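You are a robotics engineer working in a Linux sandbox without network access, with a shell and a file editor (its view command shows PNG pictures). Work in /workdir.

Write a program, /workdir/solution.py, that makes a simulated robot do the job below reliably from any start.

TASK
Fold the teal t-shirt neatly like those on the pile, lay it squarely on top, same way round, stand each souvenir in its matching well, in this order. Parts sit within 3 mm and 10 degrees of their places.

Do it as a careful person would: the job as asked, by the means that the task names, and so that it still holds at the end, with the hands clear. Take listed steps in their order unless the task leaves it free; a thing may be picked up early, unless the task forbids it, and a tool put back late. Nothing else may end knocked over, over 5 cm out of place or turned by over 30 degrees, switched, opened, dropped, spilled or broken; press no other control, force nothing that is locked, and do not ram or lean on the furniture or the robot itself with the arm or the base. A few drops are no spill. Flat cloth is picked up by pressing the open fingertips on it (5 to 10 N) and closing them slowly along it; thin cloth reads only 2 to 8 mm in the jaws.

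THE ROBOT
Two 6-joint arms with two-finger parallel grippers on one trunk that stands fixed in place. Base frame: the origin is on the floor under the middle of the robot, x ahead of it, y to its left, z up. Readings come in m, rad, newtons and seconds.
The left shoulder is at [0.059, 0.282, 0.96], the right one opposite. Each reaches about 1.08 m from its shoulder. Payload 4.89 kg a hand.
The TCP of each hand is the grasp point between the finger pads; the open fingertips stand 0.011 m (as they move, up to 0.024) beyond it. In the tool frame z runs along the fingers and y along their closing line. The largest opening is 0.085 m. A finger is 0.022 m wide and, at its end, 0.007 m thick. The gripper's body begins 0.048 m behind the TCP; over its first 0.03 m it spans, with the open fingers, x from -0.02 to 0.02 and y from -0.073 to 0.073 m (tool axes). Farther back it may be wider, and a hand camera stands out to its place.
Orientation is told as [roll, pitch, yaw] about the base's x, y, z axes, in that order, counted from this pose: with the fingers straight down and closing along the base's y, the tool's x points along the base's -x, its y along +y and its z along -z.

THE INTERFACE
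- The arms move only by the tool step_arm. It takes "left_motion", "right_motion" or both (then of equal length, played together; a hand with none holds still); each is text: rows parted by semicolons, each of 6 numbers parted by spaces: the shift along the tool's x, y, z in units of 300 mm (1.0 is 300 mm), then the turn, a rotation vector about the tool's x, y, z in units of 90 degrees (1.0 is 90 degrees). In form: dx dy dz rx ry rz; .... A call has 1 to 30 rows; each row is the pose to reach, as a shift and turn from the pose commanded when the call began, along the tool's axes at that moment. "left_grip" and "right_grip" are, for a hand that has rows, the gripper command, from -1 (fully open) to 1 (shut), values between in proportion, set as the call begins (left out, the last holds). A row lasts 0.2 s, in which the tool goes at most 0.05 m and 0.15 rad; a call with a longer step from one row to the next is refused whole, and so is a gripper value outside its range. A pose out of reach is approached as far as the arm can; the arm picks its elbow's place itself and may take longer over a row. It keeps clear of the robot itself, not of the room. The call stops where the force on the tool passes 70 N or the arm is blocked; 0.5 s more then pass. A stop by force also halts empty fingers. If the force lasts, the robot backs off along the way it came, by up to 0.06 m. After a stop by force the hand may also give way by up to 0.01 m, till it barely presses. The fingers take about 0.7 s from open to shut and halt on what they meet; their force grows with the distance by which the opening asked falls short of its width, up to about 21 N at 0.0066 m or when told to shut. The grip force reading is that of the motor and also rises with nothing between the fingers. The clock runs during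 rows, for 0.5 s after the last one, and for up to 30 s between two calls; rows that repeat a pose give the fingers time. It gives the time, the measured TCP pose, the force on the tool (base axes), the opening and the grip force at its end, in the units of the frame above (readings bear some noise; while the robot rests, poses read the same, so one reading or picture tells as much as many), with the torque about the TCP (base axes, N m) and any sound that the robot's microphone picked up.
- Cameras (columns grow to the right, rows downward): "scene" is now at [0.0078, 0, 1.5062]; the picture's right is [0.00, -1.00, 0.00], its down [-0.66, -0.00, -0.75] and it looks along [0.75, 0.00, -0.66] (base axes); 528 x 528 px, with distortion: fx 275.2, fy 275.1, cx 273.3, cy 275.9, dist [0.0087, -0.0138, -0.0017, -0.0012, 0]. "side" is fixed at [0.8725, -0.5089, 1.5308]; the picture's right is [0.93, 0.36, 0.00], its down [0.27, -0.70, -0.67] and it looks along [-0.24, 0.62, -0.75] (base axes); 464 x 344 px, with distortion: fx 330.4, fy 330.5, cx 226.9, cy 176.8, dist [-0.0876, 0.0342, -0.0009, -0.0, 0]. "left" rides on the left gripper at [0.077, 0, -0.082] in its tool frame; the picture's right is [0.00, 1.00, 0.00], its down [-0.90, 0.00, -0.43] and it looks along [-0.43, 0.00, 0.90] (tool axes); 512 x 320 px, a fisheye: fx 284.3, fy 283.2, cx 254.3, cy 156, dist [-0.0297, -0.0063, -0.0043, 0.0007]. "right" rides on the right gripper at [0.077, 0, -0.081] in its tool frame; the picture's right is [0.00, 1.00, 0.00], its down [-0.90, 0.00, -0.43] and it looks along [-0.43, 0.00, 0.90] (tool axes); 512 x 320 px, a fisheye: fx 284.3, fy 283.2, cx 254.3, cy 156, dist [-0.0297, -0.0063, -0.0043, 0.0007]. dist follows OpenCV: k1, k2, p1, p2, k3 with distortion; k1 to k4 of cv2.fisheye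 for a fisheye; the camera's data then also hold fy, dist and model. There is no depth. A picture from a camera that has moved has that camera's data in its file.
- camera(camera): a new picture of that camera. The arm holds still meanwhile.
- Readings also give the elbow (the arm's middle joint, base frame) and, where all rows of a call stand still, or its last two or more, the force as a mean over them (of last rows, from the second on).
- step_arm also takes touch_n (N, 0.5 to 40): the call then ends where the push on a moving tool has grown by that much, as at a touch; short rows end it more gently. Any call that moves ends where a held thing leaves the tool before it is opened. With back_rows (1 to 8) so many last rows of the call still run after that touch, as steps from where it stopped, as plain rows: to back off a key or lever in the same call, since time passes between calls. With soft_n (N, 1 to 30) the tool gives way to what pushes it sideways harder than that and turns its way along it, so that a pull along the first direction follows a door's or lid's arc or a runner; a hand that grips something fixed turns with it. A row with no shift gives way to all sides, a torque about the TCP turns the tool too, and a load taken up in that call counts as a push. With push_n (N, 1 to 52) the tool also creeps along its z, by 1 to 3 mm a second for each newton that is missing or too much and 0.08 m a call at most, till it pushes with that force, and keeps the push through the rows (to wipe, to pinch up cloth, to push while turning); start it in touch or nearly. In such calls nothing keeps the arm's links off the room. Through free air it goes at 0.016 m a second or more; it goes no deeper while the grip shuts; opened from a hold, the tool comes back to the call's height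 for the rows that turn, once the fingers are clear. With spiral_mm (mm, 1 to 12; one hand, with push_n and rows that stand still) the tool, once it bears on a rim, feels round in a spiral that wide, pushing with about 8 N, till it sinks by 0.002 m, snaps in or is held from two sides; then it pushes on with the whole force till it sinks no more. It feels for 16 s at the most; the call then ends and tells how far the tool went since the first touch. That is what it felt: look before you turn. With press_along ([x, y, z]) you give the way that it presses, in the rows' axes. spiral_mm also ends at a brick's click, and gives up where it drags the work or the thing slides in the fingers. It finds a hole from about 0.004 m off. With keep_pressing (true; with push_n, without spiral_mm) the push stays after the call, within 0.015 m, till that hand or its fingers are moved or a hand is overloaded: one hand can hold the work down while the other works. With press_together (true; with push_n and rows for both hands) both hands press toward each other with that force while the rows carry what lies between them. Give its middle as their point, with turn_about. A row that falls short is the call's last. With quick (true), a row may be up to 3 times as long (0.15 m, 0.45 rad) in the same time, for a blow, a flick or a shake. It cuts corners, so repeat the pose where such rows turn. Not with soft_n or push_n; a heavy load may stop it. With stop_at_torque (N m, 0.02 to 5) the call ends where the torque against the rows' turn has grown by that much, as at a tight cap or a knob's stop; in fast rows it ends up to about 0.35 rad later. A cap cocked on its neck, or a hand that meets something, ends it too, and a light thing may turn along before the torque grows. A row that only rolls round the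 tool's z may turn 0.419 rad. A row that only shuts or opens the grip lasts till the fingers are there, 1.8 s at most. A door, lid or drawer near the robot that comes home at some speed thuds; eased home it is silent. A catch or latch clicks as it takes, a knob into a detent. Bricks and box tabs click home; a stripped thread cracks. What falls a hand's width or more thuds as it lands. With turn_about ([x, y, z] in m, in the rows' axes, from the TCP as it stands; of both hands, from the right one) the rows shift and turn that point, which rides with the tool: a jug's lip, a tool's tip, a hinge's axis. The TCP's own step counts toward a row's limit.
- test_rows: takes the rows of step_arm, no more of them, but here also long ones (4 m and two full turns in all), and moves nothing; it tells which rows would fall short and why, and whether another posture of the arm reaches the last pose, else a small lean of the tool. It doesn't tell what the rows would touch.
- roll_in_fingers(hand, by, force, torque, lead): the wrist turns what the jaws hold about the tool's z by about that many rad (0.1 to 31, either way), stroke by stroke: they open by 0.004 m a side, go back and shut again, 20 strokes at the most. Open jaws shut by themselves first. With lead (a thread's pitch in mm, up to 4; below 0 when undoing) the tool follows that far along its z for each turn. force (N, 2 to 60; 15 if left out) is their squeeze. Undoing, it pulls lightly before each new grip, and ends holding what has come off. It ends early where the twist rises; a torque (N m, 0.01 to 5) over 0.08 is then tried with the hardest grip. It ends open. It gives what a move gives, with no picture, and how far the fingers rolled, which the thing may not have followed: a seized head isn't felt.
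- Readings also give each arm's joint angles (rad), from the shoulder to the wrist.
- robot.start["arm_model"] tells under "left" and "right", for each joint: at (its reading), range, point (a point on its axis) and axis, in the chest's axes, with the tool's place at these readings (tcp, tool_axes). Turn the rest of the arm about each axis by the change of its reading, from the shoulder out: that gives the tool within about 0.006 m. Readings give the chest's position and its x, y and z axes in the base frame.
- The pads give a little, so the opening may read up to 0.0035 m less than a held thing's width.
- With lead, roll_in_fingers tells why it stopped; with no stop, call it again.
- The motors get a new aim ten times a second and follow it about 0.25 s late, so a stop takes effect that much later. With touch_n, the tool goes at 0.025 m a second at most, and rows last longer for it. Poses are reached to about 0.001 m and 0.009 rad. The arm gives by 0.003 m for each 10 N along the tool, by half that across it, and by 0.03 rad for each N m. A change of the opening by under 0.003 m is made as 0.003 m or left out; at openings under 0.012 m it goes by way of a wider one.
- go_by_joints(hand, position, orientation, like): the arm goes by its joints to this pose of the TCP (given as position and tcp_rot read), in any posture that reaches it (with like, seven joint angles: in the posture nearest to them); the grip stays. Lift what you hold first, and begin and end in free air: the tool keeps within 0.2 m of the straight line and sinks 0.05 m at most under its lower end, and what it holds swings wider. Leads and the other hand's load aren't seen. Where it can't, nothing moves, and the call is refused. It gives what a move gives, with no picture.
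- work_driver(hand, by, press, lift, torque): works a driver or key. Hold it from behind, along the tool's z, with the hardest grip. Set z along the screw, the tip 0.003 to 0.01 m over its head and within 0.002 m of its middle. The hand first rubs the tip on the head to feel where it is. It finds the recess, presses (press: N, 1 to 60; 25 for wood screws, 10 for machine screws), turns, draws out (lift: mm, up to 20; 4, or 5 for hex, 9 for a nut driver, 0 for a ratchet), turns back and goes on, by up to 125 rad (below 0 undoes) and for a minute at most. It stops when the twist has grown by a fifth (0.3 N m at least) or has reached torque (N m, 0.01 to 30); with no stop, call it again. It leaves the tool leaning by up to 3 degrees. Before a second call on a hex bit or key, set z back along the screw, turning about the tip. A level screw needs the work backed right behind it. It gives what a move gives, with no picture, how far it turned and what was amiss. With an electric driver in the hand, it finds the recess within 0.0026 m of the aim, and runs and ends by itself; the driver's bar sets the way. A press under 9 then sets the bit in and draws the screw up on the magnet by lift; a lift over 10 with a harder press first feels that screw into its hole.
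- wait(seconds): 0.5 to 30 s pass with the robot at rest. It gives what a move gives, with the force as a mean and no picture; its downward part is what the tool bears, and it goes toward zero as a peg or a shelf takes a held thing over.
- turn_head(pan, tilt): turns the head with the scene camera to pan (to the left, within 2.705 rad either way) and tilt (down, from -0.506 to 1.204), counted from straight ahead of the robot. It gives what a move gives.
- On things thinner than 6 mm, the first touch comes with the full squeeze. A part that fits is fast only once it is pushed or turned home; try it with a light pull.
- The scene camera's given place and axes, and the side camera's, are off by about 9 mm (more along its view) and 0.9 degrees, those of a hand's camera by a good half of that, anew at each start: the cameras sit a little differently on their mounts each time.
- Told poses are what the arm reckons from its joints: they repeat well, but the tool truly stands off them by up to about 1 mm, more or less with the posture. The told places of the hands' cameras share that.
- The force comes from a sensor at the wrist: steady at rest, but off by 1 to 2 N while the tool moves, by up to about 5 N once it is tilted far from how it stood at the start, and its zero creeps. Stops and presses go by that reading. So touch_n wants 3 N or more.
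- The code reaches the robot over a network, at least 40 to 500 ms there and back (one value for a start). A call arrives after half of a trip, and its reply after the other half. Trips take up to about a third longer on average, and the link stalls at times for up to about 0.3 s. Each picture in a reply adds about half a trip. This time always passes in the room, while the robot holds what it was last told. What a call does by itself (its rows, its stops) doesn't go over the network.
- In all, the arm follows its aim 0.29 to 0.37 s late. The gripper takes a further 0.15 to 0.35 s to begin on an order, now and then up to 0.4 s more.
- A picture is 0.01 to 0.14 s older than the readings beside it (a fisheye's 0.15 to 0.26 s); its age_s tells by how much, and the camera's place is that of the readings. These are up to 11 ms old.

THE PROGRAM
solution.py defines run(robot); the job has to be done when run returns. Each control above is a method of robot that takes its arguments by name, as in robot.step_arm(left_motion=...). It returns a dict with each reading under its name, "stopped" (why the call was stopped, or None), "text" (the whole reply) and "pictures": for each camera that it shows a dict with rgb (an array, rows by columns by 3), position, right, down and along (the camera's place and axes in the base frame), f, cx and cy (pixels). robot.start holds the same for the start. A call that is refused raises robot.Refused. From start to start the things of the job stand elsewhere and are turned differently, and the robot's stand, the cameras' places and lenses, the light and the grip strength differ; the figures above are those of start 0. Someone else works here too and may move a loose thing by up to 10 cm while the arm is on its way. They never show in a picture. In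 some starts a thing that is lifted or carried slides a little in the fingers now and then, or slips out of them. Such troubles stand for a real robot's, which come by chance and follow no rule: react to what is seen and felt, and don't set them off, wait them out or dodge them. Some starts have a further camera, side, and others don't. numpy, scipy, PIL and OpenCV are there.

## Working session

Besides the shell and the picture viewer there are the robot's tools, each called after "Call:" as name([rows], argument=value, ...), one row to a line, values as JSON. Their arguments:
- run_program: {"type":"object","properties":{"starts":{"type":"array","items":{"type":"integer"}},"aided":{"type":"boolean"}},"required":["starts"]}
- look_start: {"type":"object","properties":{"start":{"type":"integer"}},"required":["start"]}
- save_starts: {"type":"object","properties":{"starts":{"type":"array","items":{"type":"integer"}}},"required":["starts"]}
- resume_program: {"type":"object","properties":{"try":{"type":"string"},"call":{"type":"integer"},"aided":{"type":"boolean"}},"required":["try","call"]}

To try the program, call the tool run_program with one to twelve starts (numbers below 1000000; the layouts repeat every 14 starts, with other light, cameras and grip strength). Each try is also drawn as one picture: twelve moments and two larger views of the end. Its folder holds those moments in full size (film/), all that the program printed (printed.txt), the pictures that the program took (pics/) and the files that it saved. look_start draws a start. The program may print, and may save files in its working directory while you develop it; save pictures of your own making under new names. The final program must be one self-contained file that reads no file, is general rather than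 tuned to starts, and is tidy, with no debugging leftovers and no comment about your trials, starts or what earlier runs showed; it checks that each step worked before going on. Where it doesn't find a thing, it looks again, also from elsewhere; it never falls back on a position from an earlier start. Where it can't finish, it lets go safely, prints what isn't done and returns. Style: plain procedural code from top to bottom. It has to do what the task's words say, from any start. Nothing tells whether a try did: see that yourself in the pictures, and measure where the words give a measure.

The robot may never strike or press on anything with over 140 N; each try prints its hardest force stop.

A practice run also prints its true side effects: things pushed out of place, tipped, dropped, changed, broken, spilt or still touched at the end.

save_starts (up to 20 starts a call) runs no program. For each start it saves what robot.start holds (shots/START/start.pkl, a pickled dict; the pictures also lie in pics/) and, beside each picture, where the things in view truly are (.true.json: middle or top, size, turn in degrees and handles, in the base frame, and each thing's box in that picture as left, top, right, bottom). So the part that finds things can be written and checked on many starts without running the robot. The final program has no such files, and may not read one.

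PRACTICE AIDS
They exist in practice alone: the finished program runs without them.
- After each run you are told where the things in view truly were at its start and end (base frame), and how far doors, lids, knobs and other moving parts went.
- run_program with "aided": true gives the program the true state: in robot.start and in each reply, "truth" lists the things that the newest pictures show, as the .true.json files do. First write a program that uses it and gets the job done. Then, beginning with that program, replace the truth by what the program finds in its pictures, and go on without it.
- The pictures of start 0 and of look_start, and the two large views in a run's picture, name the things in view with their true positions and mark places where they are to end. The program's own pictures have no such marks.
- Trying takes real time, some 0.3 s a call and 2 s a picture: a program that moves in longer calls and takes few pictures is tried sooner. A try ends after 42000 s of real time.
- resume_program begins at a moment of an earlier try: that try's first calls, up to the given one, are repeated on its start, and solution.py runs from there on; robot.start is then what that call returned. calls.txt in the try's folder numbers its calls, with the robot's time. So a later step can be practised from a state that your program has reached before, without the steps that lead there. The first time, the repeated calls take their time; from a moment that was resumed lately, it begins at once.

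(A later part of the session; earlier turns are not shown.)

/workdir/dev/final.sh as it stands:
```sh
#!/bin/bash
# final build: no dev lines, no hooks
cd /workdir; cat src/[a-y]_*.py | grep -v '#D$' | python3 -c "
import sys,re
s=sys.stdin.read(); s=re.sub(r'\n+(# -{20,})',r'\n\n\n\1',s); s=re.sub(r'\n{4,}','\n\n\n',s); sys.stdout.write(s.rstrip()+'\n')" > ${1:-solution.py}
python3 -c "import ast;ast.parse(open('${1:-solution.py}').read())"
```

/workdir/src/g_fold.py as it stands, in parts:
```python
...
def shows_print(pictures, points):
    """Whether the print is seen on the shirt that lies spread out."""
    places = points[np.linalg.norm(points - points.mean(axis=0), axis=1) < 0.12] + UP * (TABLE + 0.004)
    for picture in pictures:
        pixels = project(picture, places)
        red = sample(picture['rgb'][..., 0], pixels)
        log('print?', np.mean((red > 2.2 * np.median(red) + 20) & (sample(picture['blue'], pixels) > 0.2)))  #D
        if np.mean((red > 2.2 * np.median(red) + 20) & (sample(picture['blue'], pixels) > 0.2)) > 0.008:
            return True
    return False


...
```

```bash
cd /workdir && sed -i 's/> 0.2)) > 0.008:/> 0.2)) > 0.006:/' src/g_fold.py && sed -i '/^V = dict/d' src/z_dev.py && bash dev/final.sh && awk 'length>120{print FILENAME": "FNR": "length}' solution.py; grep -n "V\[\|hook\|log(\|DEV\|tag(" solution.py; python3 -m pyflakes solution.py 2>&1 | head; cat dev/fake2.py; cat dev/replay.py | head -50; wc -l solution.py
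```

```text
258:    logs = np.log(cv2.GaussianBlur(picture['rgb'].astype(np.float32), (0, 0), 0.8) + 6)
602:        middle, *lip = sample(np.log(picture['rgb'][..., 0] + 6.0), project(picture, rings)).reshape(3, -1).mean(axis=1)
python3.13: No module named pyflakes
"""Kinematic stand-in: checks rows and reach of the cloth moves."""
import sys; sys.path.insert(0,'/workdir/dev')
exec(open('/workdir/dev/load.py').read())
exec(open('/workdir/dev/links.py').read())
class Fake:
    class Refused(Exception): pass
    def __init__(s):
        s.pose={h:rest_pose(h) for h in HANDS}; s.r={'t':0.0,'stopped':None,'text':''}; s.bad=[]
        for h in HANDS: s.r[h+'_grip_width']=0.085; s.r[h+'_gripper_force']=0
        s.sync()
    def sync(s):
        for h in HANDS:
            p,R=s.pose[h]; s.r[h+'_position']=list(p); s.r[h+'_tcp_rot']=list(Rotation.from_matrix(R@FINGERS_DOWN).as_euler('xyz'))
            w=s.r[h+'_grip_width']; low=(p+R[:,2]*tip_depth(w))[2]-0.011*abs(R[2,0])-abs(R[2,1])*(w/2+0.004)
            s.r[h+'_force']=[0,0,max(0,TABLE+0.002-low)*3300]
            if low<TABLE-0.005: s.bad.append((s.r['t'],h,'deep',round(low,4)))
    def step_arm(s,**kw):
        s.r=dict(s.r); way={}
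        for h in HANDS:
            if h+'_motion' not in kw: continue
            rows=np.array([[float(x) for x in row.split()] for row in kw[h+'_motion'].split(';')]); n=len(rows); assert n<=30
            p0,R0=last=s.pose[h]; k=3 if kw.get('quick') else 1; way[h]=[]
            for row in rows:
                p=p0+R0@row[:3]*0.3; R=R0@spin(row[3:]*np.pi/2)
                assert np.linalg.norm(p-last[0])<=0.0501*k and angle_between(last[1],R)<=0.1501*k,(h,row)
                last=(p,R); way[h].append(last)
                if not reachable(h,p,R,0.8135): s.bad.append((round(s.r['t'],1),DEV['tag'],h,np.round(p,3).tolist(),np.round(posture(h,p,R),3).tolist()))
            s.pose[h]=last
            if h+'_grip' in kw: s.r[h+'_grip_width']=max(0.003,(1-kw[h+'_grip'])/2*0.085)
        for i in range(n):
            P={h:(way[h][i] if h in way else s.pose[h]) for h in HANDS}
            H={h:P[h][0]+np.vstack([hand_hull(s.r[h+'_grip_width']),[(x,y,z) for x in(-.04,0,.04) for y in (-.04,0,.04) for z in (-.1,-.14,-.18,-.24)]])@P[h][1].T for h in HANDS}
            d=np.linalg.norm(H['left'][:,None]-H['right'][None],axis=2).min()
            c=clearance(P['left'],P['right'])
            if c[0]<0.05: s.bad.append((round(s.r['t'],1),DEV['tag'],'links',c,i,n))
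            if d<0.025: s.bad.append((round(s.r['t'],1),DEV['tag'],'close',round(d,3),i,n,P['left'][0].round(2),P['right'][0].round(2)))
        s.r['t']+=n*0.2+0.7; s.sync(); return s.r
DEV={'tag':''}
def log(*a):
    if a[0] in ('half',): print(a[-1],end=' ')
def tag(t): DEV['tag']=t; print('%.0f'%state['reading']['t'],t,end=' | ')
def views(t,h=0): pass
def true_corner(p): pass
def check_reply(*a): pass
def photo(c): return None
def poly(P):
    im=np.zeros((700,700),np.uint8); cv2.fillPoly(im,[np.round((np.array(P)-[0.3,-0.7])/0.002).astype(np.int32)],1)
    return np.c_[np.argwhere(im)[:,::-1]*0.002+[0.3,-0.7],np.zeros(int(im.sum()))]
shape=[None]
def cloth_points(p,box=WORK_AREA,z=0):
    P=poly(shape[0]); return P[(P[:,0]>box[0])&(P[:,0]<box[1])&(P[:,1]>box[2])&(P[:,1]<box[3])]
_release=release
def release(*a):
    if nxt: shape[0]=nxt.pop(0)
    _release(*a)
def shows_print(*a): return True
def compare(*a): pass
def look_at_pile(): travel({'left': rest_pose('left'), 'right': looking_at('right', level(state['pile'], 0.78), 0.4, aside=0.38)}, 0.95); return state['pile']
DEV['last']=[]
HOMES=[(0.887,-0.507,-0.57),(0.829,-0.613,-0.24),(0.847,-0.614,0.445),(0.781,-0.616,0.15),(0.856,-0.576,0.12),(0.857,-0.638,0.3),(0.834,-0.52,-0.47),(0.75,-0.737,0.17),(0.748,-0.53,0.2),(0.854,-0.491,0.55),(0.873,-0.62,0.21),(0.81,-0.707,0.21),(0.858,-0.604,-0.4),(0.769,-0.628,0.19),(0.92,-0.6,0),(0.9,-0.7,0.4)]
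def report(R):
    print(); seen=set()
    for b in R.bad:
        if b[:3] not in seen: print('  ',min([c for c in R.bad if c[:3]==b[:3]],key=lambda c:c[3]))
        seen.add(b[:3])
tuck=0
def start_over(): put_down(); state['top']=PILE_TOP; return_pile()
for near in (0.566,0.576,0.622):
    R=Fake(); state.update(robot=R,reading=R.r,near=near,aim=dict(R.pose)); M=MIDDLE; tip=(0.87,-0.06)
    shape[0]=[tip,(tip[0]+0.1,tip[1]-0.1),(tip[0]-0.1,tip[1]-0.1)]
    nxt=[[(0.83,0.26),(0.88,0),(0.84,-0.25),(0.72,0)],[(near+.42,0.28),(near+.42,-0.3),(near+0.24,-0.18),(near+0.12,-0.19),(near+0.2,0.1)],[(near+.42,0.15),(near+.42,-0.19),(near+0.07,-0.18),(near+0.07,0.14)]]
    tag('hem'); w=take_hem(1)
    tag('laydown'); lay_face_down(0.31); e=min(near+.477,1.087)
    full=lambda s:[(e,M+s*(.1 if tuck else .16)),(e-.25,M+s*.17),(e-.24,M+s*.22),(e-.33,M+s*.27),(e-.465,M+s*.055),(e-.455,M)]
    done=lambda s:[(e,M+s*.07),(e-.435,M+s*.1),(e-.465,M+s*.055),(e-.455,M)]
    shape[0]=full(1)+full(-1)[::-1]
    nxt=[done(1)+full(-1)[::-1],done(1)+done(-1)[::-1]]
    tag('sides'); F=fold_sides(cloth_points(look_at_cloth()))
    tag('half'); fold_half(*F)
    shape[0]=[(e-.26,M+.1),(e-.26,M-.1),(e-.48,M-.1),(e-.48,M+.1)]
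    P=cloth_points(look_at_cloth(0.72)); state['border']=M-0.11; state['top']=PILE_TOP
    state['pile']=vec(*HOMES[0]); state.pop('home',None); tag('fetch'); fetch_pile(); print(state['pile'],end='')
    tag('lay'); lay_on_pile(P); view_of_pile(state['pile']); tag('over'); start_over(); tag('again'); fetch_pile(); _views=views
    def views(t,h=0):
        if t=='hang': raise Setback('x')
    for slip in (['left'],['right'],[]):
        try: lay_on_pile(P)
        except Setback: pass
        for h in slip: R.r[h+'_grip_width']=0.0
        tag('slip%s'%slip); start_over(); fetch_pile()
    views=_views
    tag('return'); return_pile(); tag('end'); report(R)
_shove=shove_pile
def log(*a):
    if a[0]=='shove': print('g%.0f/%d'%(a[5]*1000,a[7]),end='')
def shove_pile(g): t=time.time(); _shove(g); print('->',state['pile'].round(2),'%.1fs'%(time.time()-t),end=' ')
for near in eval(sys.argv[1]) if len(sys.argv)>1 else ():
  for H in HOMES:
    R=Fake(); state.update(robot=R,reading=R.r,near=near,aim=dict(R.pose),pile=vec(*H),border=-0.14); state.pop('home',None); print(near,H,end=' ')
    try: fetch_pile(); print('| back',end=' '); return_pile()
    except Setback as e: print(e,end='')
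    report(R)
"""replay.py PROGRAM RUN OUT: run a built program on a kinematic stand-in that serves the pictures of a recorded try"""
import sys,glob,pickle,numpy as np,inspect,os
ns={}; exec(compile(open(sys.argv[1]).read(),sys.argv[1],'exec'),ns); globals().update({k:ns[k] for k in ('HANDS','spin','down','Rotation','FINGERS_DOWN','tip_depth','TABLE','angle_between')})
P=[(os.path.basename(f)[:-4],pickle.load(open(f,'rb'))) for f in sorted(glob.glob('/workdir/runs/%s/s[0-9]*.pkl'%sys.argv[2]))]
out=open(sys.argv[3],'w')
class Fake:
    class Refused(Exception): pass
    def __init__(s):
        s.pose={h:ns['rest_pose'](h) for h in HANDS}; s.r={'t':0.0,'stopped':None,'text':''}; s.k=0
        for h in HANDS: s.r[h+'_grip_width']=0.0852; s.r[h+'_gripper_force']=0
        s.sync(); s.start=s.r
    def sync(s):
        for h in HANDS:
            p,R=s.pose[h]; s.r[h+'_position']=list(p); s.r[h+'_tcp_rot']=list(Rotation.from_matrix(R@FINGERS_DOWN).as_euler('xyz'))
            w=s.r[h+'_grip_width']; low=(p+R[:,2]*tip_depth(w))[2]-0.011*abs(R[2,0])-abs(R[2,1])*(w/2+0.004)
            s.r[h+'_force']=[0,0,max(0,TABLE+0.002-low)*3300]
    def camera(s,camera):
        c=[(np.linalg.norm(np.array(p['state'][camera+'_position'])-s.pose[camera][0])+0.002*i,s.k+i) for i,(n,p) in enumerate(P[s.k:s.k+12]) if n.endswith(camera)]
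        if not c: raise SystemExit('out of pictures')
        d,k=min(c); s.k=k+1; p=P[k][1]; print('camera',P[k][0],round(d,3),file=out)
        r=dict(s.r,pictures={camera:{a:b for a,b in p.items() if a not in('truth','mount','state')}})
        for key in ('_position','_tcp_rot','_grip_width'): r[camera+key]=p['state'][camera+key]
        return r
    def step_arm(s,**kw):
        s.r=dict(s.r); print(kw,file=out)
        for h in HANDS:
            if h+'_motion' not in kw: continue
            rows=np.array([[float(x) for x in row.split()] for row in kw[h+'_motion'].split(';')]); assert len(rows)<=30
            p0,R0=last=s.pose[h]; k=3 if kw.get('quick') else 1
            for row in rows:
                p=p0+R0@row[:3]*0.3; R=R0@spin(row[3:]*np.pi/2)
                assert np.linalg.norm(p-last[0])<=0.0501*k and angle_between(last[1],R)<=0.1501*k,(h,row); last=(p,R)
            s.pose[h]=last
            if h+'_grip' in kw:
                w=(1-kw[h+'_grip'])/2*0.085
                if w==0:
                    F={f.function:f.frame for f in inspect.stack(0)}
                    w=F['take'].f_locals['plan']['width'] if 'take' in F else 0.059 if 'slide_stand' in F else 0.003
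                s.r[h+'_grip_width']=w
        s.sync(); return s.r
ns['run'](Fake()); print('done',ns['state']['seated'])
1844 solution.py
```

```bash
cd /workdir && for s in 89 82; do timeout 500 python3 dev/replay.py solution.py 032_start$s /tmp/rp$s.txt 2>&1 | tail -5 & done; wait; grep -c . /tmp/rp89.txt; grep camera /tmp/rp89.txt | awk '{printf "%s:%s ",$2,$3}' | cut -c1-2500
```

```text
out of pictures
done ['house', 'cube', 'vase', 'pawn', 'tower']
55
s001_ready_left:0.001 s002_ready_right:0.0 s003_ready_left:0.0 s004_ready_right:0.001 s005_ready_left:0.001 s006_clear_left:0.001 s013_clear_left:0.029 s015_clear_left:0.084 s023_rope_left:0.166 s027_spread_left:0.186 s031_sides_left:0.205 s033_sides_left:0.123 s037_half_left:0.309 s038_half_right:0.095 s041_fetch_right:0.162 s047_seat-_left:0.203 s059_seat-_left:0.082 s060_seat-_left:0.066 s061_seat-_left:0.259 s062_seat-_left:0.241 s065_seat-_left:0.315 s067_seat-_left:0.316 s068_seat-_left:0.314 
```

```bash
cd /workdir && cp solution.py old/final035.py && cp -r src old/src035
```

```text
(no output)
```

Call:
run_program(starts=[90,91,92,93,94,95,96,97,98,99,142,143])

```text
start 90: the program ran to its end; ended at 483 s after 278 calls; force stops 0; side effects: none; picture: runs/035_start90/film.png
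truly, at the start (base frame, m): teal t-shirt middle [0.754, -0.257, 0.766], its own corners (two of the hem, then the upper outer ends) [[0.713, -0.301, 0.746], [0.719, -0.247, 0.742], [0.777, -0.284, 0.741], [0.695, -0.124, 0.747]], the middle of its top edge [0.776, -0.206, 0.742], 20% lying open; souvenir stand middle [0.897, 0.117, 0.747], turned 65.0 degrees; white souvenir pawn middle [0.736, 0.244, 0.762], turned -51.0 degrees; yellow souvenir cube middle [0.808, 0.228, 0.752], turned 91.0 degrees; red souvenir house middle [0.641, 0.013, 0.758], turned -78.0 degrees; purple souvenir tower middle [0.657, 0.287, 0.767], turned -132.0 degrees; orange souvenir vase middle [0.642, 0.14, 0.763], turned 129.0 degrees
truly, at the end (base frame, m): teal t-shirt middle [0.826, -0.516, 0.796], its own corners (two of the hem, then the upper outer ends) [[0.961, -0.531, 0.783], [0.904, -0.605, 0.785], [0.882, -0.538, 0.798], [0.859, -0.547, 0.786]], the middle of its top edge [0.932, -0.574, 0.799], 27% lying open; souvenir stand middle [0.896, 0.115, 0.747], turned 65.0 degrees; white souvenir pawn middle [0.846, 0.115, 0.77], turned -36.0 degrees; yellow souvenir cube middle [0.865, 0.155, 0.76], turned 66.0 degrees; red souvenir house middle [0.896, 0.115, 0.766], turned -115.0 degrees; purple souvenir tower middle [0.927, 0.076, 0.775], turned -115.0 degrees; orange souvenir vase middle [0.947, 0.117, 0.771], turned 152.0 degrees; folded teal t-shirt middle [0.835, -0.518, 0.771], turned -119.0 degrees; folded teal t-shirt middle [0.842, -0.524, 0.75], turned -121.0 degrees

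start 91: the program ran to its end; ended at 612 s after 291 calls; force stops 0; side effects: none; picture: runs/035_start91/film.png
truly, at the start (base frame, m): teal t-shirt middle [0.835, -0.301, 0.766], its own corners (two of the hem, then the upper outer ends) [[0.785, -0.334, 0.746], [0.802, -0.283, 0.742], [0.851, -0.332, 0.741], [0.805, -0.158, 0.747]], the middle of its top edge [0.867, -0.255, 0.742], 20% lying open; souvenir stand middle [0.894, 0.064, 0.747], turned 99.0 degrees; white souvenir pawn middle [0.864, -0.193, 0.762], turned -167.0 degrees; yellow souvenir cube middle [0.727, 0.041, 0.752], turned 64.0 degrees; red souvenir house middle [0.684, 0.149, 0.758], turned -83.0 degrees; purple souvenir tower middle [0.738, 0.204, 0.767], turned 44.0 degrees; orange souvenir vase middle [0.753, -0.107, 0.763], turned -84.0 degrees
truly, at the end (base frame, m): teal t-shirt middle [0.739, -0.745, 0.798], its own corners (two of the hem, then the upper outer ends) [[0.821, -0.712, 0.806], [0.868, -0.789, 0.79], [0.803, -0.72, 0.814], [0.807, -0.733, 0.801]], the middle of its top edge [0.845, -0.729, 0.784], 26% lying open; souvenir stand middle [0.891, 0.067, 0.747], turned 99.0 degrees; white souvenir pawn middle [0.85, 0.038, 0.77], turned -159.0 degrees; yellow souvenir cube middle [0.843, 0.083, 0.76], turned 100.0 degrees; red souvenir house middle [0.891, 0.068, 0.766], turned -81.0 degrees; purple souvenir tower middle [0.939, 0.053, 0.775], turned 99.0 degrees; orange souvenir vase middle [0.932, 0.098, 0.771], turned -76.0 degrees

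start 92: the program ran to its end; ended at 431 s after 267 calls; force stops 0; side effects: none; picture: runs/035_start92/film.png
truly, at the start (base frame, m): teal t-shirt middle [0.85, -0.216, 0.766], its own corners (two of the hem, then the upper outer ends) [[0.805, -0.255, 0.746], [0.815, -0.202, 0.742], [0.87, -0.245, 0.741], [0.803, -0.078, 0.747]], the middle of its top edge [0.876, -0.167, 0.742], 20% lying open; souvenir stand middle [0.823, 0.086, 0.747], turned -4.0 degrees; white souvenir pawn middle [0.82, 0.266, 0.762], turned 59.0 degrees; yellow souvenir cube middle [0.883, 0.304, 0.752], turned 54.0 degrees; red souvenir house middle [0.711, 0.308, 0.758], turned -83.0 degrees; purple souvenir tower middle [0.64, 0.168, 0.767], turned 102.0 degrees; orange souvenir vase middle [0.636, 0.23, 0.763], turned 82.0 degrees
truly, at the end (base frame, m): teal t-shirt middle [0.74, -0.532, 0.795], its own corners (two of the hem, then the upper outer ends) [[0.845, -0.451, 0.79], [0.846, -0.569, 0.79], [0.807, -0.504, 0.792], [0.784, -0.533, 0.787]], the middle of its top edge [0.86, -0.497, 0.791], 27% lying open; souvenir stand middle [0.825, 0.086, 0.747], turned -3.0 degrees; white souvenir pawn middle [0.805, 0.132, 0.77], turned 63.0 degrees; yellow souvenir cube middle [0.85, 0.13, 0.76], turned 88.0 degrees; red souvenir house middle [0.824, 0.086, 0.766], turned -3.0 degrees; purple souvenir tower middle [0.801, 0.043, 0.775], turned 88.0 degrees; orange souvenir vase middle [0.847, 0.04, 0.771], turned 73.0 degrees; folded teal t-shirt middle [0.751, -0.53, 0.771], turned -79.0 degrees; folded teal t-shirt middle [0.766, -0.526, 0.75], turned -83.0 degrees

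start 93: the program ran to its end; ended at 481 s after 286 calls; force stops 0; side effects: none; picture: runs/035_start93/film.png
truly, at the start (base frame, m): teal t-shirt middle [0.826, -0.127, 0.766], its own corners (two of the hem, then the upper outer ends) [[0.766, -0.125, 0.746], [0.81, -0.094, 0.742], [0.821, -0.162, 0.741], [0.886, 0.006, 0.747]], the middle of its top edge [0.879, -0.109, 0.742], 20% lying open; souvenir stand middle [0.845, 0.183, 0.747], turned -108.0 degrees; white souvenir pawn middle [0.733, 0.337, 0.762], turned -16.0 degrees; yellow souvenir cube middle [0.638, 0.005, 0.752], turned -35.0 degrees; red souvenir house middle [0.721, 0.276, 0.758], turned -120.0 degrees; purple souvenir tower middle [0.63, 0.242, 0.767], turned 35.0 degrees; orange souvenir vase middle [0.826, 0.339, 0.763], turned -170.0 degrees
truly, at the end (base frame, m): teal t-shirt middle [0.857, -0.495, 0.794], its own corners (two of the hem, then the upper outer ends) [[0.916, -0.361, 0.783], [0.98, -0.544, 0.763], [0.926, -0.478, 0.801], [0.909, -0.459, 0.796]], the middle of its top edge [0.959, -0.43, 0.783], 31% lying open; souvenir stand middle [0.842, 0.184, 0.747], turned -111.0 degrees; white souvenir pawn middle [0.892, 0.188, 0.77], turned -19.0 degrees; yellow souvenir cube middle [0.875, 0.147, 0.76], turned -20.0 degrees; red souvenir house middle [0.842, 0.184, 0.766], turned -111.0 degrees; purple souvenir tower middle [0.808, 0.221, 0.775], turned 69.0 degrees; orange souvenir vase middle [0.792, 0.179, 0.771], turned 176.0 degrees; folded teal t-shirt middle [0.863, -0.486, 0.771], turned -59.0 degrees; folded teal t-shirt middle [0.875, -0.485, 0.75], turned -62.0 degrees
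Not done: the shirt; the shirt does not lie squarely on the pile

start 94: the program ran to its end; ended at 544 s after 303 calls; force stops 0; side effects: none; picture: runs/035_start94/film.png
truly, at the start (base frame, m): teal t-shirt middle [0.825, -0.372, 0.766], its own corners (two of the hem, then the upper outer ends) [[0.767, -0.389, 0.746], [0.799, -0.345, 0.742], [0.83, -0.407, 0.741], [0.841, -0.227, 0.747]], the middle of its top edge [0.869, -0.339, 0.742], 20% lying open; souvenir stand middle [0.869, 0.124, 0.747], turned 100.0 degrees; white souvenir pawn middle [0.857, -0.002, 0.762], turned -74.0 degrees; yellow souvenir cube middle [0.611, -0.056, 0.752], turned 96.0 degrees; red souvenir house middle [0.747, 0.219, 0.758], turned 76.0 degrees; purple souvenir tower middle [0.666, 0.046, 0.767], turned 58.0 degrees; orange souvenir vase middle [0.637, 0.136, 0.763], turned 144.0 degrees; folded teal t-shirt middle [0.874, -0.619, 0.771], turned -78.0 degrees; folded teal t-shirt middle [0.888, -0.618, 0.75], turned -81.0 degrees
truly, at the end (base frame, m): teal t-shirt middle [0.865, -0.624, 0.796], its own corners (two of the hem, then the upper outer ends) [[0.941, -0.585, 0.796], [0.988, -0.659, 0.792], [0.917, -0.607, 0.795], [0.942, -0.614, 0.795]], the middle of its top edge [0.983, -0.617, 0.79], 27% lying open; souvenir stand middle [0.872, 0.124, 0.747], turned 100.0 degrees; white souvenir pawn middle [0.832, 0.095, 0.77], turned -72.0 degrees; yellow souvenir cube middle [0.823, 0.139, 0.76], turned 100.0 degrees; red souvenir house middle [0.871, 0.124, 0.766], turned 100.0 degrees; purple souvenir tower middle [0.92, 0.11, 0.775], turned 100.0 degrees; orange souvenir vase middle [0.911, 0.155, 0.771], turned 143.0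 degrees

start 95: the program ran to its end; ended at 596 s after 290 calls; force stops 0; side effects: none; picture: runs/035_start95/film.png
truly, at the start (base frame, m): teal t-shirt middle [0.748, -0.418, 0.766], its own corners (two of the hem, then the upper outer ends) [[0.689, -0.425, 0.746], [0.727, -0.387, 0.742], [0.749, -0.453, 0.741], [0.787, -0.277, 0.747]], the middle of its top edge [0.798, -0.392, 0.742], 21% lying open; souvenir stand middle [0.858, -0.077, 0.747], turned 115.0 degrees; white souvenir pawn middle [0.664, 0.009, 0.762], turned -45.0 degrees; yellow souvenir cube middle [1.024, 0.005, 0.752], turned -155.0 degrees; red souvenir house middle [0.732, -0.113, 0.758], turned -95.0 degrees; purple souvenir tower middle [0.612, -0.113, 0.767], turned -46.0 degrees; orange souvenir vase middle [0.806, 0.099, 0.763], turned 23.0 degrees
truly, at the end (base frame, m): teal t-shirt middle [0.803, -0.709, 0.796], its own corners (two of the hem, then the upper outer ends) [[0.914, -0.65, 0.79], [0.931, -0.737, 0.789], [0.832, -0.674, 0.807], [0.858, -0.716, 0.79]], the middle of its top edge [0.92, -0.689, 0.795], 26% lying open; souvenir stand middle [0.858, -0.077, 0.747], turned 115.0 degrees; white souvenir pawn middle [0.827, -0.116, 0.77], turned -19.0 degrees; yellow souvenir cube middle [0.807, -0.074, 0.76], turned -155.0 degrees; red souvenir house middle [0.859, -0.077, 0.766], turned -65.0 degrees; purple souvenir tower middle [0.909, -0.079, 0.775], turned -66.0 degrees; orange souvenir vase middle [0.89, -0.037, 0.771], turned 48.0 degrees

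start 96: the program ran to its end; ended at 598 s after 332 calls; force stops 0; side effects: none; picture: runs/035_start96/film.png
truly, at the start (base frame, m): teal t-shirt middle [0.767, -0.253, 0.766], its own corners (two of the hem, then the upper outer ends) [[0.714, -0.283, 0.746], [0.735, -0.233, 0.742], [0.78, -0.285, 0.741], [0.748, -0.108, 0.747]], the middle of its top edge [0.802, -0.21, 0.742], 20% lying open; souvenir stand middle [0.92, 0.2, 0.747], turned -39.0 degrees; white souvenir pawn middle [0.876, 0.046, 0.762], turned -68.0 degrees; yellow souvenir cube middle [0.681, 0.136, 0.752], turned -98.0 degrees; red souvenir house middle [0.647, 0.21, 0.758], turned -144.0 degrees; purple souvenir tower middle [0.702, 0.182, 0.767], turned -83.0 degrees; orange souvenir vase middle [0.755, 0.185, 0.763], turned 159.0 degrees; folded teal t-shirt middle [0.772, -0.625, 0.771], turned -78.0 degrees; folded teal t-shirt middle [0.786, -0.624, 0.75], turned -81.0 degrees
truly, at the end (base frame, m): teal t-shirt middle [0.761, -0.638, 0.798], its own corners (two of the hem, then the upper outer ends) [[0.85, -0.572, 0.794], [0.876, -0.666, 0.791], [0.826, -0.611, 0.806], [0.823, -0.628, 0.798]], the middle of its top edge [0.884, -0.636, 0.783], 27% lying open; souvenir stand middle [0.909, 0.193, 0.747], turned -40.0 degrees; white souvenir pawn middle [0.92, 0.241, 0.77], turned -2.0 degrees; yellow souvenir cube middle [0.957, 0.212, 0.76], turned -41.0 degrees; red souvenir house middle [0.909, 0.192, 0.766], turned 140.0 degrees; purple souvenir tower middle [0.863, 0.172, 0.775], turned -41.0 degrees; orange souvenir vase middle [0.897, 0.143, 0.771], turned 143.0 degrees; folded teal t-shirt middle [0.775, -0.629, 0.771], turned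 -79.0 degrees; folded teal t-shirt middle [0.791, -0.624, 0.75], turned -83.0 degrees

start 97: the program ran to its end; ended at 560 s after 286 calls; force stops 0; side effects: none; picture: runs/035_start97/film.png
truly, at the start (base frame, m): teal t-shirt middle [0.72, -0.195, 0.766], its own corners (two of the hem, then the upper outer ends) [[0.668, -0.224, 0.746], [0.689, -0.175, 0.742], [0.734, -0.228, 0.741], [0.703, -0.05, 0.747]], the middle of its top edge [0.756, -0.153, 0.742], 20% lying open; souvenir stand middle [0.918, 0.205, 0.747], turned 13.0 degrees; white souvenir pawn middle [0.794, 0.245, 0.762], turned 153.0 degrees; yellow souvenir cube middle [0.721, 0.106, 0.752], turned 10.0 degrees; red souvenir house middle [0.714, 0.003, 0.758], turned -34.0 degrees; purple souvenir tower middle [0.788, 0.05, 0.767], turned -107.0 degrees; orange souvenir vase middle [0.707, 0.22, 0.763], turned 45.0 degrees
truly, at the end (base frame, m): teal t-shirt middle [0.845, -0.599, 0.798], its own corners (two of the hem, then the upper outer ends) [[0.993, -0.598, 0.781], [0.901, -0.703, 0.785], [0.894, -0.621, 0.801], [0.894, -0.61, 0.795]], the middle of its top edge [0.948, -0.656, 0.786], 27% lying open; souvenir stand middle [0.916, 0.205, 0.747], turned 13.0 degrees; white souvenir pawn middle [0.885, 0.243, 0.77], turned 142.0 degrees; yellow souvenir cube middle [0.929, 0.253, 0.76], turned 12.0 degrees; red souvenir house middle [0.916, 0.204, 0.766], turned 13.0 degrees; purple souvenir tower middle [0.906, 0.156, 0.775], turned -76.0 degrees; orange souvenir vase middle [0.95, 0.165, 0.771], turned 63.0 degrees; folded teal t-shirt middle [0.859, -0.603, 0.771], turned -117.0 degrees

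start 98: the program ran to its end; ended at 478 s after 272 calls; force stops 0; side effects: none; picture: runs/035_start98/film.png
truly, at the start (base frame, m): teal t-shirt middle [0.744, -0.255, 0.766], its own corners (two of the hem, then the upper outer ends) [[0.692, -0.284, 0.746], [0.713, -0.235, 0.742], [0.758, -0.288, 0.741], [0.727, -0.11, 0.747]], the middle of its top edge [0.78, -0.213, 0.742], 20% lying open; souvenir stand middle [0.896, 0.136, 0.747], turned -163.0 degrees; white souvenir pawn middle [0.691, 0.142, 0.762], turned -91.0 degrees; yellow souvenir cube middle [0.836, 0.264, 0.752], turned 6.0 degrees; red souvenir house middle [0.809, 0.013, 0.758], turned -1.0 degrees; purple souvenir tower middle [0.677, 0.294, 0.767], turned 101.0 degrees; orange souvenir vase middle [0.708, -0.007, 0.763], turned 61.0 degrees
truly, at the end (base frame, m): teal t-shirt middle [0.882, -0.501, 0.795], its own corners (two of the hem, then the upper outer ends) [[0.997, -0.502, 0.787], [0.947, -0.608, 0.783], [0.93, -0.539, 0.796], [0.937, -0.533, 0.801]], the middle of its top edge [0.98, -0.572, 0.784], 29% lying open; souvenir stand middle [0.897, 0.139, 0.747], turned -163.0 degrees; white souvenir pawn middle [0.932, 0.104, 0.77], turned -41.0 degrees; yellow souvenir cube middle [0.888, 0.089, 0.76], turned 17.0 degrees; red souvenir house middle [0.897, 0.139, 0.766], turned 17.0 degrees; purple souvenir tower middle [0.905, 0.19, 0.775], turned 107.0 degrees; orange souvenir vase middle [0.861, 0.177, 0.771], turned 46.0 degrees; folded teal t-shirt middle [0.885, -0.504, 0.771], turned -124.0 degrees; folded teal t-shirt middle [0.889, -0.507, 0.75], turned -125.0 degrees
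Not done: the shirt; the shirt does not lie squarely on the pile

start 99: the program ran to its end; ended at 608 s after 295 calls; force stops 0; side effects: none; picture: runs/035_start99/film.png
truly, at the start (base frame, m): teal t-shirt middle [0.861, -0.228, 0.766], its own corners (two of the hem, then the upper outer ends) [[0.818, -0.27, 0.746], [0.825, -0.217, 0.742], [0.882, -0.255, 0.741], [0.804, -0.094, 0.747]], the middle of its top edge [0.883, -0.177, 0.742], 20% lying open; souvenir stand middle [0.885, 0.235, 0.747], turned -54.0 degrees; white souvenir pawn middle [0.821, 0.095, 0.762], turned 174.0 degrees; yellow souvenir cube middle [0.729, 0.234, 0.752], turned 75.0 degrees; red souvenir house middle [1.028, -0.001, 0.758], turned 112.0 degrees; purple souvenir tower middle [0.764, -0.145, 0.767], turned 67.0 degrees; orange souvenir vase middle [0.749, -0.033, 0.763], turned 11.0 degrees
truly, at the end (base frame, m): teal t-shirt middle [0.833, -0.609, 0.796], its own corners (two of the hem, then the upper outer ends) [[0.978, -0.561, 0.786], [0.896, -0.709, 0.793], [0.881, -0.626, 0.803], [0.891, -0.618, 0.793]], the middle of its top edge [0.945, -0.651, 0.785], 29% lying open; souvenir stand middle [0.886, 0.234, 0.747], turned -55.0 degrees; white souvenir pawn middle [0.911, 0.278, 0.77], turned 174.0 degrees; yellow souvenir cube middle [0.936, 0.241, 0.76], turned 36.0 degrees; red souvenir house middle [0.886, 0.234, 0.766], turned 125.0 degrees; purple souvenir tower middle [0.837, 0.226, 0.775], turned 126.0 degrees; orange souvenir vase middle [0.864, 0.189, 0.771], turned 9.0 degrees; folded teal t-shirt middle [0.834, -0.615, 0.771], turned -108.0 degrees; folded teal t-shirt middle [0.84, -0.625, 0.75], turned -109.0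 degrees
Not done: the shirt; the shirt does not lie squarely on the pile

start 142: the program ran to its end; ended at 475 s after 283 calls; force stops 0; side effects: none; picture: runs/035_start142/film.png
truly, at the start (base frame, m): teal t-shirt middle [0.873, -0.325, 0.766], its own corners (two of the hem, then the upper outer ends) [[0.825, -0.36, 0.746], [0.84, -0.308, 0.742], [0.891, -0.355, 0.741], [0.838, -0.183, 0.747]], the middle of its top edge [0.904, -0.278, 0.742], 20% lying open; souvenir stand middle [0.934, 0.164, 0.747], turned -143.0 degrees; white souvenir pawn middle [0.77, -0.024, 0.762], turned -117.0 degrees; yellow souvenir cube middle [0.857, -0.127, 0.752], turned 142.0 degrees; red souvenir house middle [0.676, 0.246, 0.758], turned -102.0 degrees; purple souvenir tower middle [0.791, 0.022, 0.767], turned -4.0 degrees; orange souvenir vase middle [0.773, 0.111, 0.763], turned -160.0 degrees
truly, at the end (base frame, m): teal t-shirt middle [0.844, -0.615, 0.796], its own corners (two of the hem, then the upper outer ends) [[0.94, -0.516, 0.788], [0.979, -0.62, 0.784], [0.881, -0.574, 0.8], [0.883, -0.61, 0.796]], the middle of its top edge [0.954, -0.565, 0.799], 27% lying open; souvenir stand middle [0.931, 0.161, 0.747], turned -142.0 degrees; white souvenir pawn middle [0.975, 0.139, 0.77], turned -90.0 degrees; yellow souvenir cube middle [0.94, 0.111, 0.76], turned 129.0 degrees; red souvenir house middle [0.931, 0.161, 0.766], turned -143.0 degrees; purple souvenir tower middle [0.921, 0.211, 0.775], turned 38.0 degrees; orange souvenir vase middle [0.884, 0.182, 0.771], turned -157.0 degrees; folded teal t-shirt middle [0.858, -0.613, 0.771], turned -65.0 degrees

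start 143: the program ran to its end; ended at 484 s after 274 calls; force stops 0; side effects: none; picture: runs/035_start143/film.png
truly, at the start (base frame, m): teal t-shirt middle [0.753, -0.377, 0.766], its own corners (two of the hem, then the upper outer ends) [[0.693, -0.38, 0.746], [0.734, -0.345, 0.742], [0.75, -0.412, 0.741], [0.801, -0.239, 0.747]], the middle of its top edge [0.804, -0.355, 0.742], 20% lying open; souvenir stand middle [0.933, 0.16, 0.747], turned -130.0 degrees; white souvenir pawn middle [0.686, 0.164, 0.762], turned -30.0 degrees; yellow souvenir cube middle [0.819, -0.02, 0.752], turned 137.0 degrees; red souvenir house middle [0.707, 0.067, 0.758], turned -5.0 degrees; purple souvenir tower middle [0.745, 0.243, 0.767], turned 96.0 degrees; orange souvenir vase middle [0.723, -0.155, 0.763], turned -95.0 degrees
truly, at the end (base frame, m): teal t-shirt middle [0.777, -0.626, 0.795], its own corners (two of the hem, then the upper outer ends) [[0.879, -0.556, 0.797], [0.908, -0.677, 0.791], [0.849, -0.629, 0.79], [0.828, -0.616, 0.789]], the middle of its top edge [0.893, -0.604, 0.794], 28% lying open; souvenir stand middle [0.932, 0.162, 0.747], turned -129.0 degrees; white souvenir pawn middle [0.98, 0.15, 0.77], turned 14.0 degrees; yellow souvenir cube middle [0.951, 0.115, 0.76], turned 141.0 degrees; red souvenir house middle [0.932, 0.162, 0.766], turned 50.0 degrees; purple souvenir tower middle [0.911, 0.207, 0.775], turned 50.0 degrees; orange souvenir vase middle [0.883, 0.172, 0.771], turned -102.0 degrees; folded teal t-shirt middle [0.785, -0.619, 0.771], turned -84.0 degrees; folded teal t-shirt middle [0.799, -0.619, 0.75], turned -86.0 degrees
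```

```bash
cd /workdir && cat dev/convert.py dev/judge.py dev/t62.py && python3 dev/convert.py '035_*' 2>&1 | tail -15
```

```text
"""convert.py RUNS: turn pics/ of a final-build try into the dev pkl files (tags guessed from the poses)"""
exec(open('/workdir/dev/load.py').read())
REF={}
for h,n in (('left','s001'),('right','s002')):
    p=pickle.load(open(glob.glob('/workdir/runs/024_start30/%s*'%n)[0],'rb')); t,R=tool_of(p['state'],h)
    REF[h]=R.T@(p['position']-t), R.T@np.c_[p['right'],p['down'],p['along']]
for r in sys.argv[1].split(','):
  for d in sorted(glob.glob('/workdir/runs/'+r)):
    for f in glob.glob(d+'/s[0-9]*.pkl'): os.remove(f)
    L=[]
    for f in sorted(glob.glob(d+'/pics/*.json')):
        n,cam=os.path.basename(f)[:-5].split('_')[:2]
        if int(n)==0 or cam not in HANDS or f.endswith('true.json'): continue
        p={k:np.array(v) if isinstance(v,list) else v for k,v in json.load(open(f)).items()}; p['rgb']=cv2.imread(f[:-5]+'.png')[...,::-1].copy()
        R=Rotation.from_matrix(np.c_[p['right'],p['down'],p['along']]@REF[cam][1].T).as_matrix(); t=p['position']-R@REF[cam][0]
        p['state']={cam+'_position':list(t),cam+'_tcp_rot':list(Rotation.from_matrix(R@FINGERS_DOWN).as_euler('xyz')),cam+'_grip_width':0.0852}; p['truth']=[]
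        L.append((int(n),cam,p,t,R))
    reset(); mount={cam:mount_error(prepared(cam,dict(p),(t,R)),0.0852)[0] for n,cam,p,t,R in L[:2]}
    tag='ready'; look=lambda e:abs(e[3][2]-1.07)<0.012 and abs(abs(bearing(e[4][:,0]))-np.pi/2)<0.05; seen=[]
    for i,e in enumerate(L):
        n,cam,p,t,R=e
        if i>3:
            first=look(e) and cam=='left'
            if tag=='ready' and t[2]<0.95: tag='clear'
            if first and abs(t[1]-0.05)<0.01: tag='rope'; k=0
            elif first and abs(t[0]-0.72)<0.01: tag='half'
            elif first and tag in('rope','spread','hem'):
                k+=1; hem=k>2 and L[i-1][3][0]<0.8 and L[i-2][3][0]<0.8 and dist(L[i-1][3],L[i-2][3])<0.4
                tag='rope' if k==1 else 'sides' if hem else 'spread'
            elif tag=='spread' and not look(e): tag='hem'
            elif tag=='half' and not look(e): tag='fetch'
            elif tag=='fetch' and n-L[i-1][0]>=11: tag='result'
            elif tag=='result': tag='return'
            elif tag=='return' and (cam=='left' or t[2]<0.95): tag='seat-'
        seen.append(tag); p['mount']=mount if i>1 else {}
        pickle.dump(p,open('%s/s%03d_%s_%s.pkl'%(d,i+1,tag,cam),'wb'))
    print(os.path.basename(d),' '.join('%s%d'%(t,len(list(g))) for t,g in __import__('itertools').groupby(seen)))
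"""judge.py RUNS: top views on the pile (pile's frame from the last picture before the lay) and extents"""
exec(open('/workdir/dev/load.py').read())
ims=[]
def log(*a):
    if a[0] in('square?','neat?'): print('  ',*[np.round(x,3) if not isinstance(x,str) else x for x in a],end='')
for r in sys.argv[1].split(','):
  for d in sorted(glob.glob('/workdir/runs/'+r),key=lambda d:(d.split('_start')[0],int(d.split('start')[-1]))):
    run=os.path.basename(d); fs=files(run,'[0-9]_result_right'); print(run,end=' ')
    if not fs: print('no result'); continue
    pts=cloth_points(load_look(looks(run,'half')[-1]),z=TABLE+0.012); is_neat(pts)
    state.update(top=PILE_TOP,border=pts[:,1].min()-0.01); state.pop('home',None)
    w,_=find_pile(load_look(files(run,'fetch_right')[-1:])[0])
    p=load_look([fs[0]])[0]; step=0.001
    q=(cloth_points([p],square_round(w,0.22),PILE_TOP+0.015)-level(w,0))@spin(UP*w[2])
    print('  x %.3f %.3f y %.3f %.3f'%(q[:,0].min(),q[:,0].max(),q[:,1].min(),q[:,1].max()),end=''); print('',lies_squarely(p,w),w.round(2))
    a,b=np.mgrid[0.19:-0.19:-step,0.17:-0.17:-step]
    uv=project(p,placed(np.stack([a,b,0*a],-1),w,0.794)).astype(np.float32)
    im=np.clip(cv2.remap(p['rgb'],uv[...,0],uv[...,1],cv2.INTER_CUBIC)*1.25,0,255).astype(np.uint8)
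    P=lambda x,y:(int((0.17-y)/step),int((0.19-x)/step))
    cv2.rectangle(im,P(0.122,0.1075),P(-0.122,-0.1075),(255,255,255),1); cv2.rectangle(im,P(0.137,0.1225),P(-0.137,-0.1225),(255,0,0),1)
    cv2.putText(im,run,(3,12),0,0.45,(255,0,0),1); ims.append(im)
save(ims,4)
"""t62.py RUNS: the folding stages side by side"""
exec(open('/workdir/dev/load.py').read())
ims=[]; box=(0.52,1.12,-0.32,0.28)
for run in sys.argv[1].split(','):
    ls=looks(run,'sides')[-3:]+looks(run,'half')[-1:]
    for pair in ls: ims.append(drawn(load_look(pair),box,0.0016))
save(ims,4)
035_start142 ready5 clear15 rope7 spread2 hem2 sides6 half2 fetch2 result1 return2 seat-17
035_start143 ready5 clear14 rope7 spread2 hem2 sides6 half2 fetch2 result1 return2 seat-17
035_start90 ready5 clear12 rope7 spread2 hem2 sides6 half2 fetch3 result1 return2 seat-17
035_start91 ready5 clear12 rope7 spread2 hem2 sides6 half2 fetch3 result1 return2 seat-19
035_start92 ready6 clear10 rope7 spread2 hem2 sides6 half2 fetch3 result1 return2 seat-17
035_start93 ready5 clear12 rope7 spread2 hem2 sides6 half2 fetch3 result1 return2 seat-20
035_start94 ready6 clear12 rope7 spread2 hem2 sides6 half2 fetch2 result1 return2 seat-27
035_start95 ready6 clear14 rope7 spread2 hem2 sides6 half2 fetch3 result1 return2 seat-19
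035_start96 ready5 clear13 rope7 spread2 hem2 spread2 hem2 spread2 hem2 sides6 half2 fetch2 result1 return2 seat-24
035_start97 ready5 clear15 rope7 spread2 hem2 sides6 half2 fetch2 result1 return2 seat-17
035_start98 ready6 clear10 rope7 spread2 hem2 sides6 half2 fetch3 result1 return2 seat-17
035_start99 ready5 clear14 rope7 spread2 hem2 sides6 half2 fetch2 result1 return2 seat-20
```

```bash
cd /workdir && ls -l --time-style=full-iso runs/035_*/film.png | awk '{print $7,$9}' | cut -c1-8,19-; python3 dev/judge.py '035_*'
```

```text
00:00:00 runs/035_start142/film.png
00:00:00 runs/035_start143/film.png
00:00:00 runs/035_start90/film.png
00:00:00 runs/035_start91/film.png
00:00:00 runs/035_start92/film.png
00:00:00 runs/035_start93/film.png
00:00:00 runs/035_start94/film.png
00:00:00 runs/035_start95/film.png
00:00:00 runs/035_start96/film.png
00:00:00 runs/035_start97/film.png
00:00:00 runs/035_start98/film.png
00:00:00 runs/035_start99/film.png
035_start90    neat? 0.19 0.219 0.207 0.905  x -0.121 0.129 y -0.107 0.102   square? [ 0.007 -0.001] -0.052 -0.004 782 True [ 0.82 -0.28  0.48]
035_start91    neat? 0.18 0.227 0.199 0.916  x -0.122 0.113 y -0.111 0.101   square? [-0.     0.004] -0.046 0.001 851 True [ 0.69 -0.25  0.06]
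035_start92    neat? 0.194 0.224 0.209 0.925  x -0.122 0.129 y -0.101 0.110   square? [0.007 0.002] -0.042 0.002 767 True [ 0.69 -0.25  0.16]
035_start93    neat? 0.205 0.233 0.22 0.906  x -0.126 0.120 y -0.125 0.117   square? [0.004 0.018] -0.045 0.005 762 False [ 0.72 -0.31  0.59]
035_start94    neat? 0.186 0.226 0.212 0.871  x -0.125 0.122 y -0.109 0.105   square? [0.003 0.001] -0.046 0.0 788 True [ 0.8  -0.27  0.13]
035_start95    neat? 0.193 0.221 0.205 0.914  x -0.122 0.123 y -0.106 0.106   square? [ 0.001 -0.001] -0.049 0.009 794 True [ 0.71 -0.28  0.28]
035_start96    neat? 0.19 0.235 0.214 0.877  x -0.130 0.119 y -0.114 0.100   square? [0.008 0.007] -0.044 -0.009 779 True [ 0.71 -0.29  0.16]
035_start97    neat? 0.196 0.218 0.211 0.908  x -0.125 0.112 y -0.102 0.107   square? [ 0.003 -0.   ] -0.054 -0.007 764 True [ 0.82 -0.28  0.47]
035_start98    neat? 0.194 0.226 0.23 0.851  x -0.119 0.128 y -0.112 0.125   square? [0.006 0.017] -0.042 -0.005 802 False [ 0.82 -0.28  0.58]
035_start99    neat? 0.2 0.226 0.21 0.92  x -0.117 0.128 y -0.106 0.130   square? [0.006 0.023] -0.043 0.004 751 False [ 0.79 -0.29  0.52]
035_start142    neat? 0.192 0.22 0.205 0.905  x -0.127 0.124 y -0.103 0.110   square? [0.005 0.003] -0.054 0.008 787 True [ 0.71 -0.3   0.37]
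035_start143    neat? 0.194 0.236 0.211 0.886  x -0.124 0.126 y -0.110 0.110   square? [0.004 0.003] -0.045 -0.002 765 True [ 0.71 -0.27  0.3 ]
```

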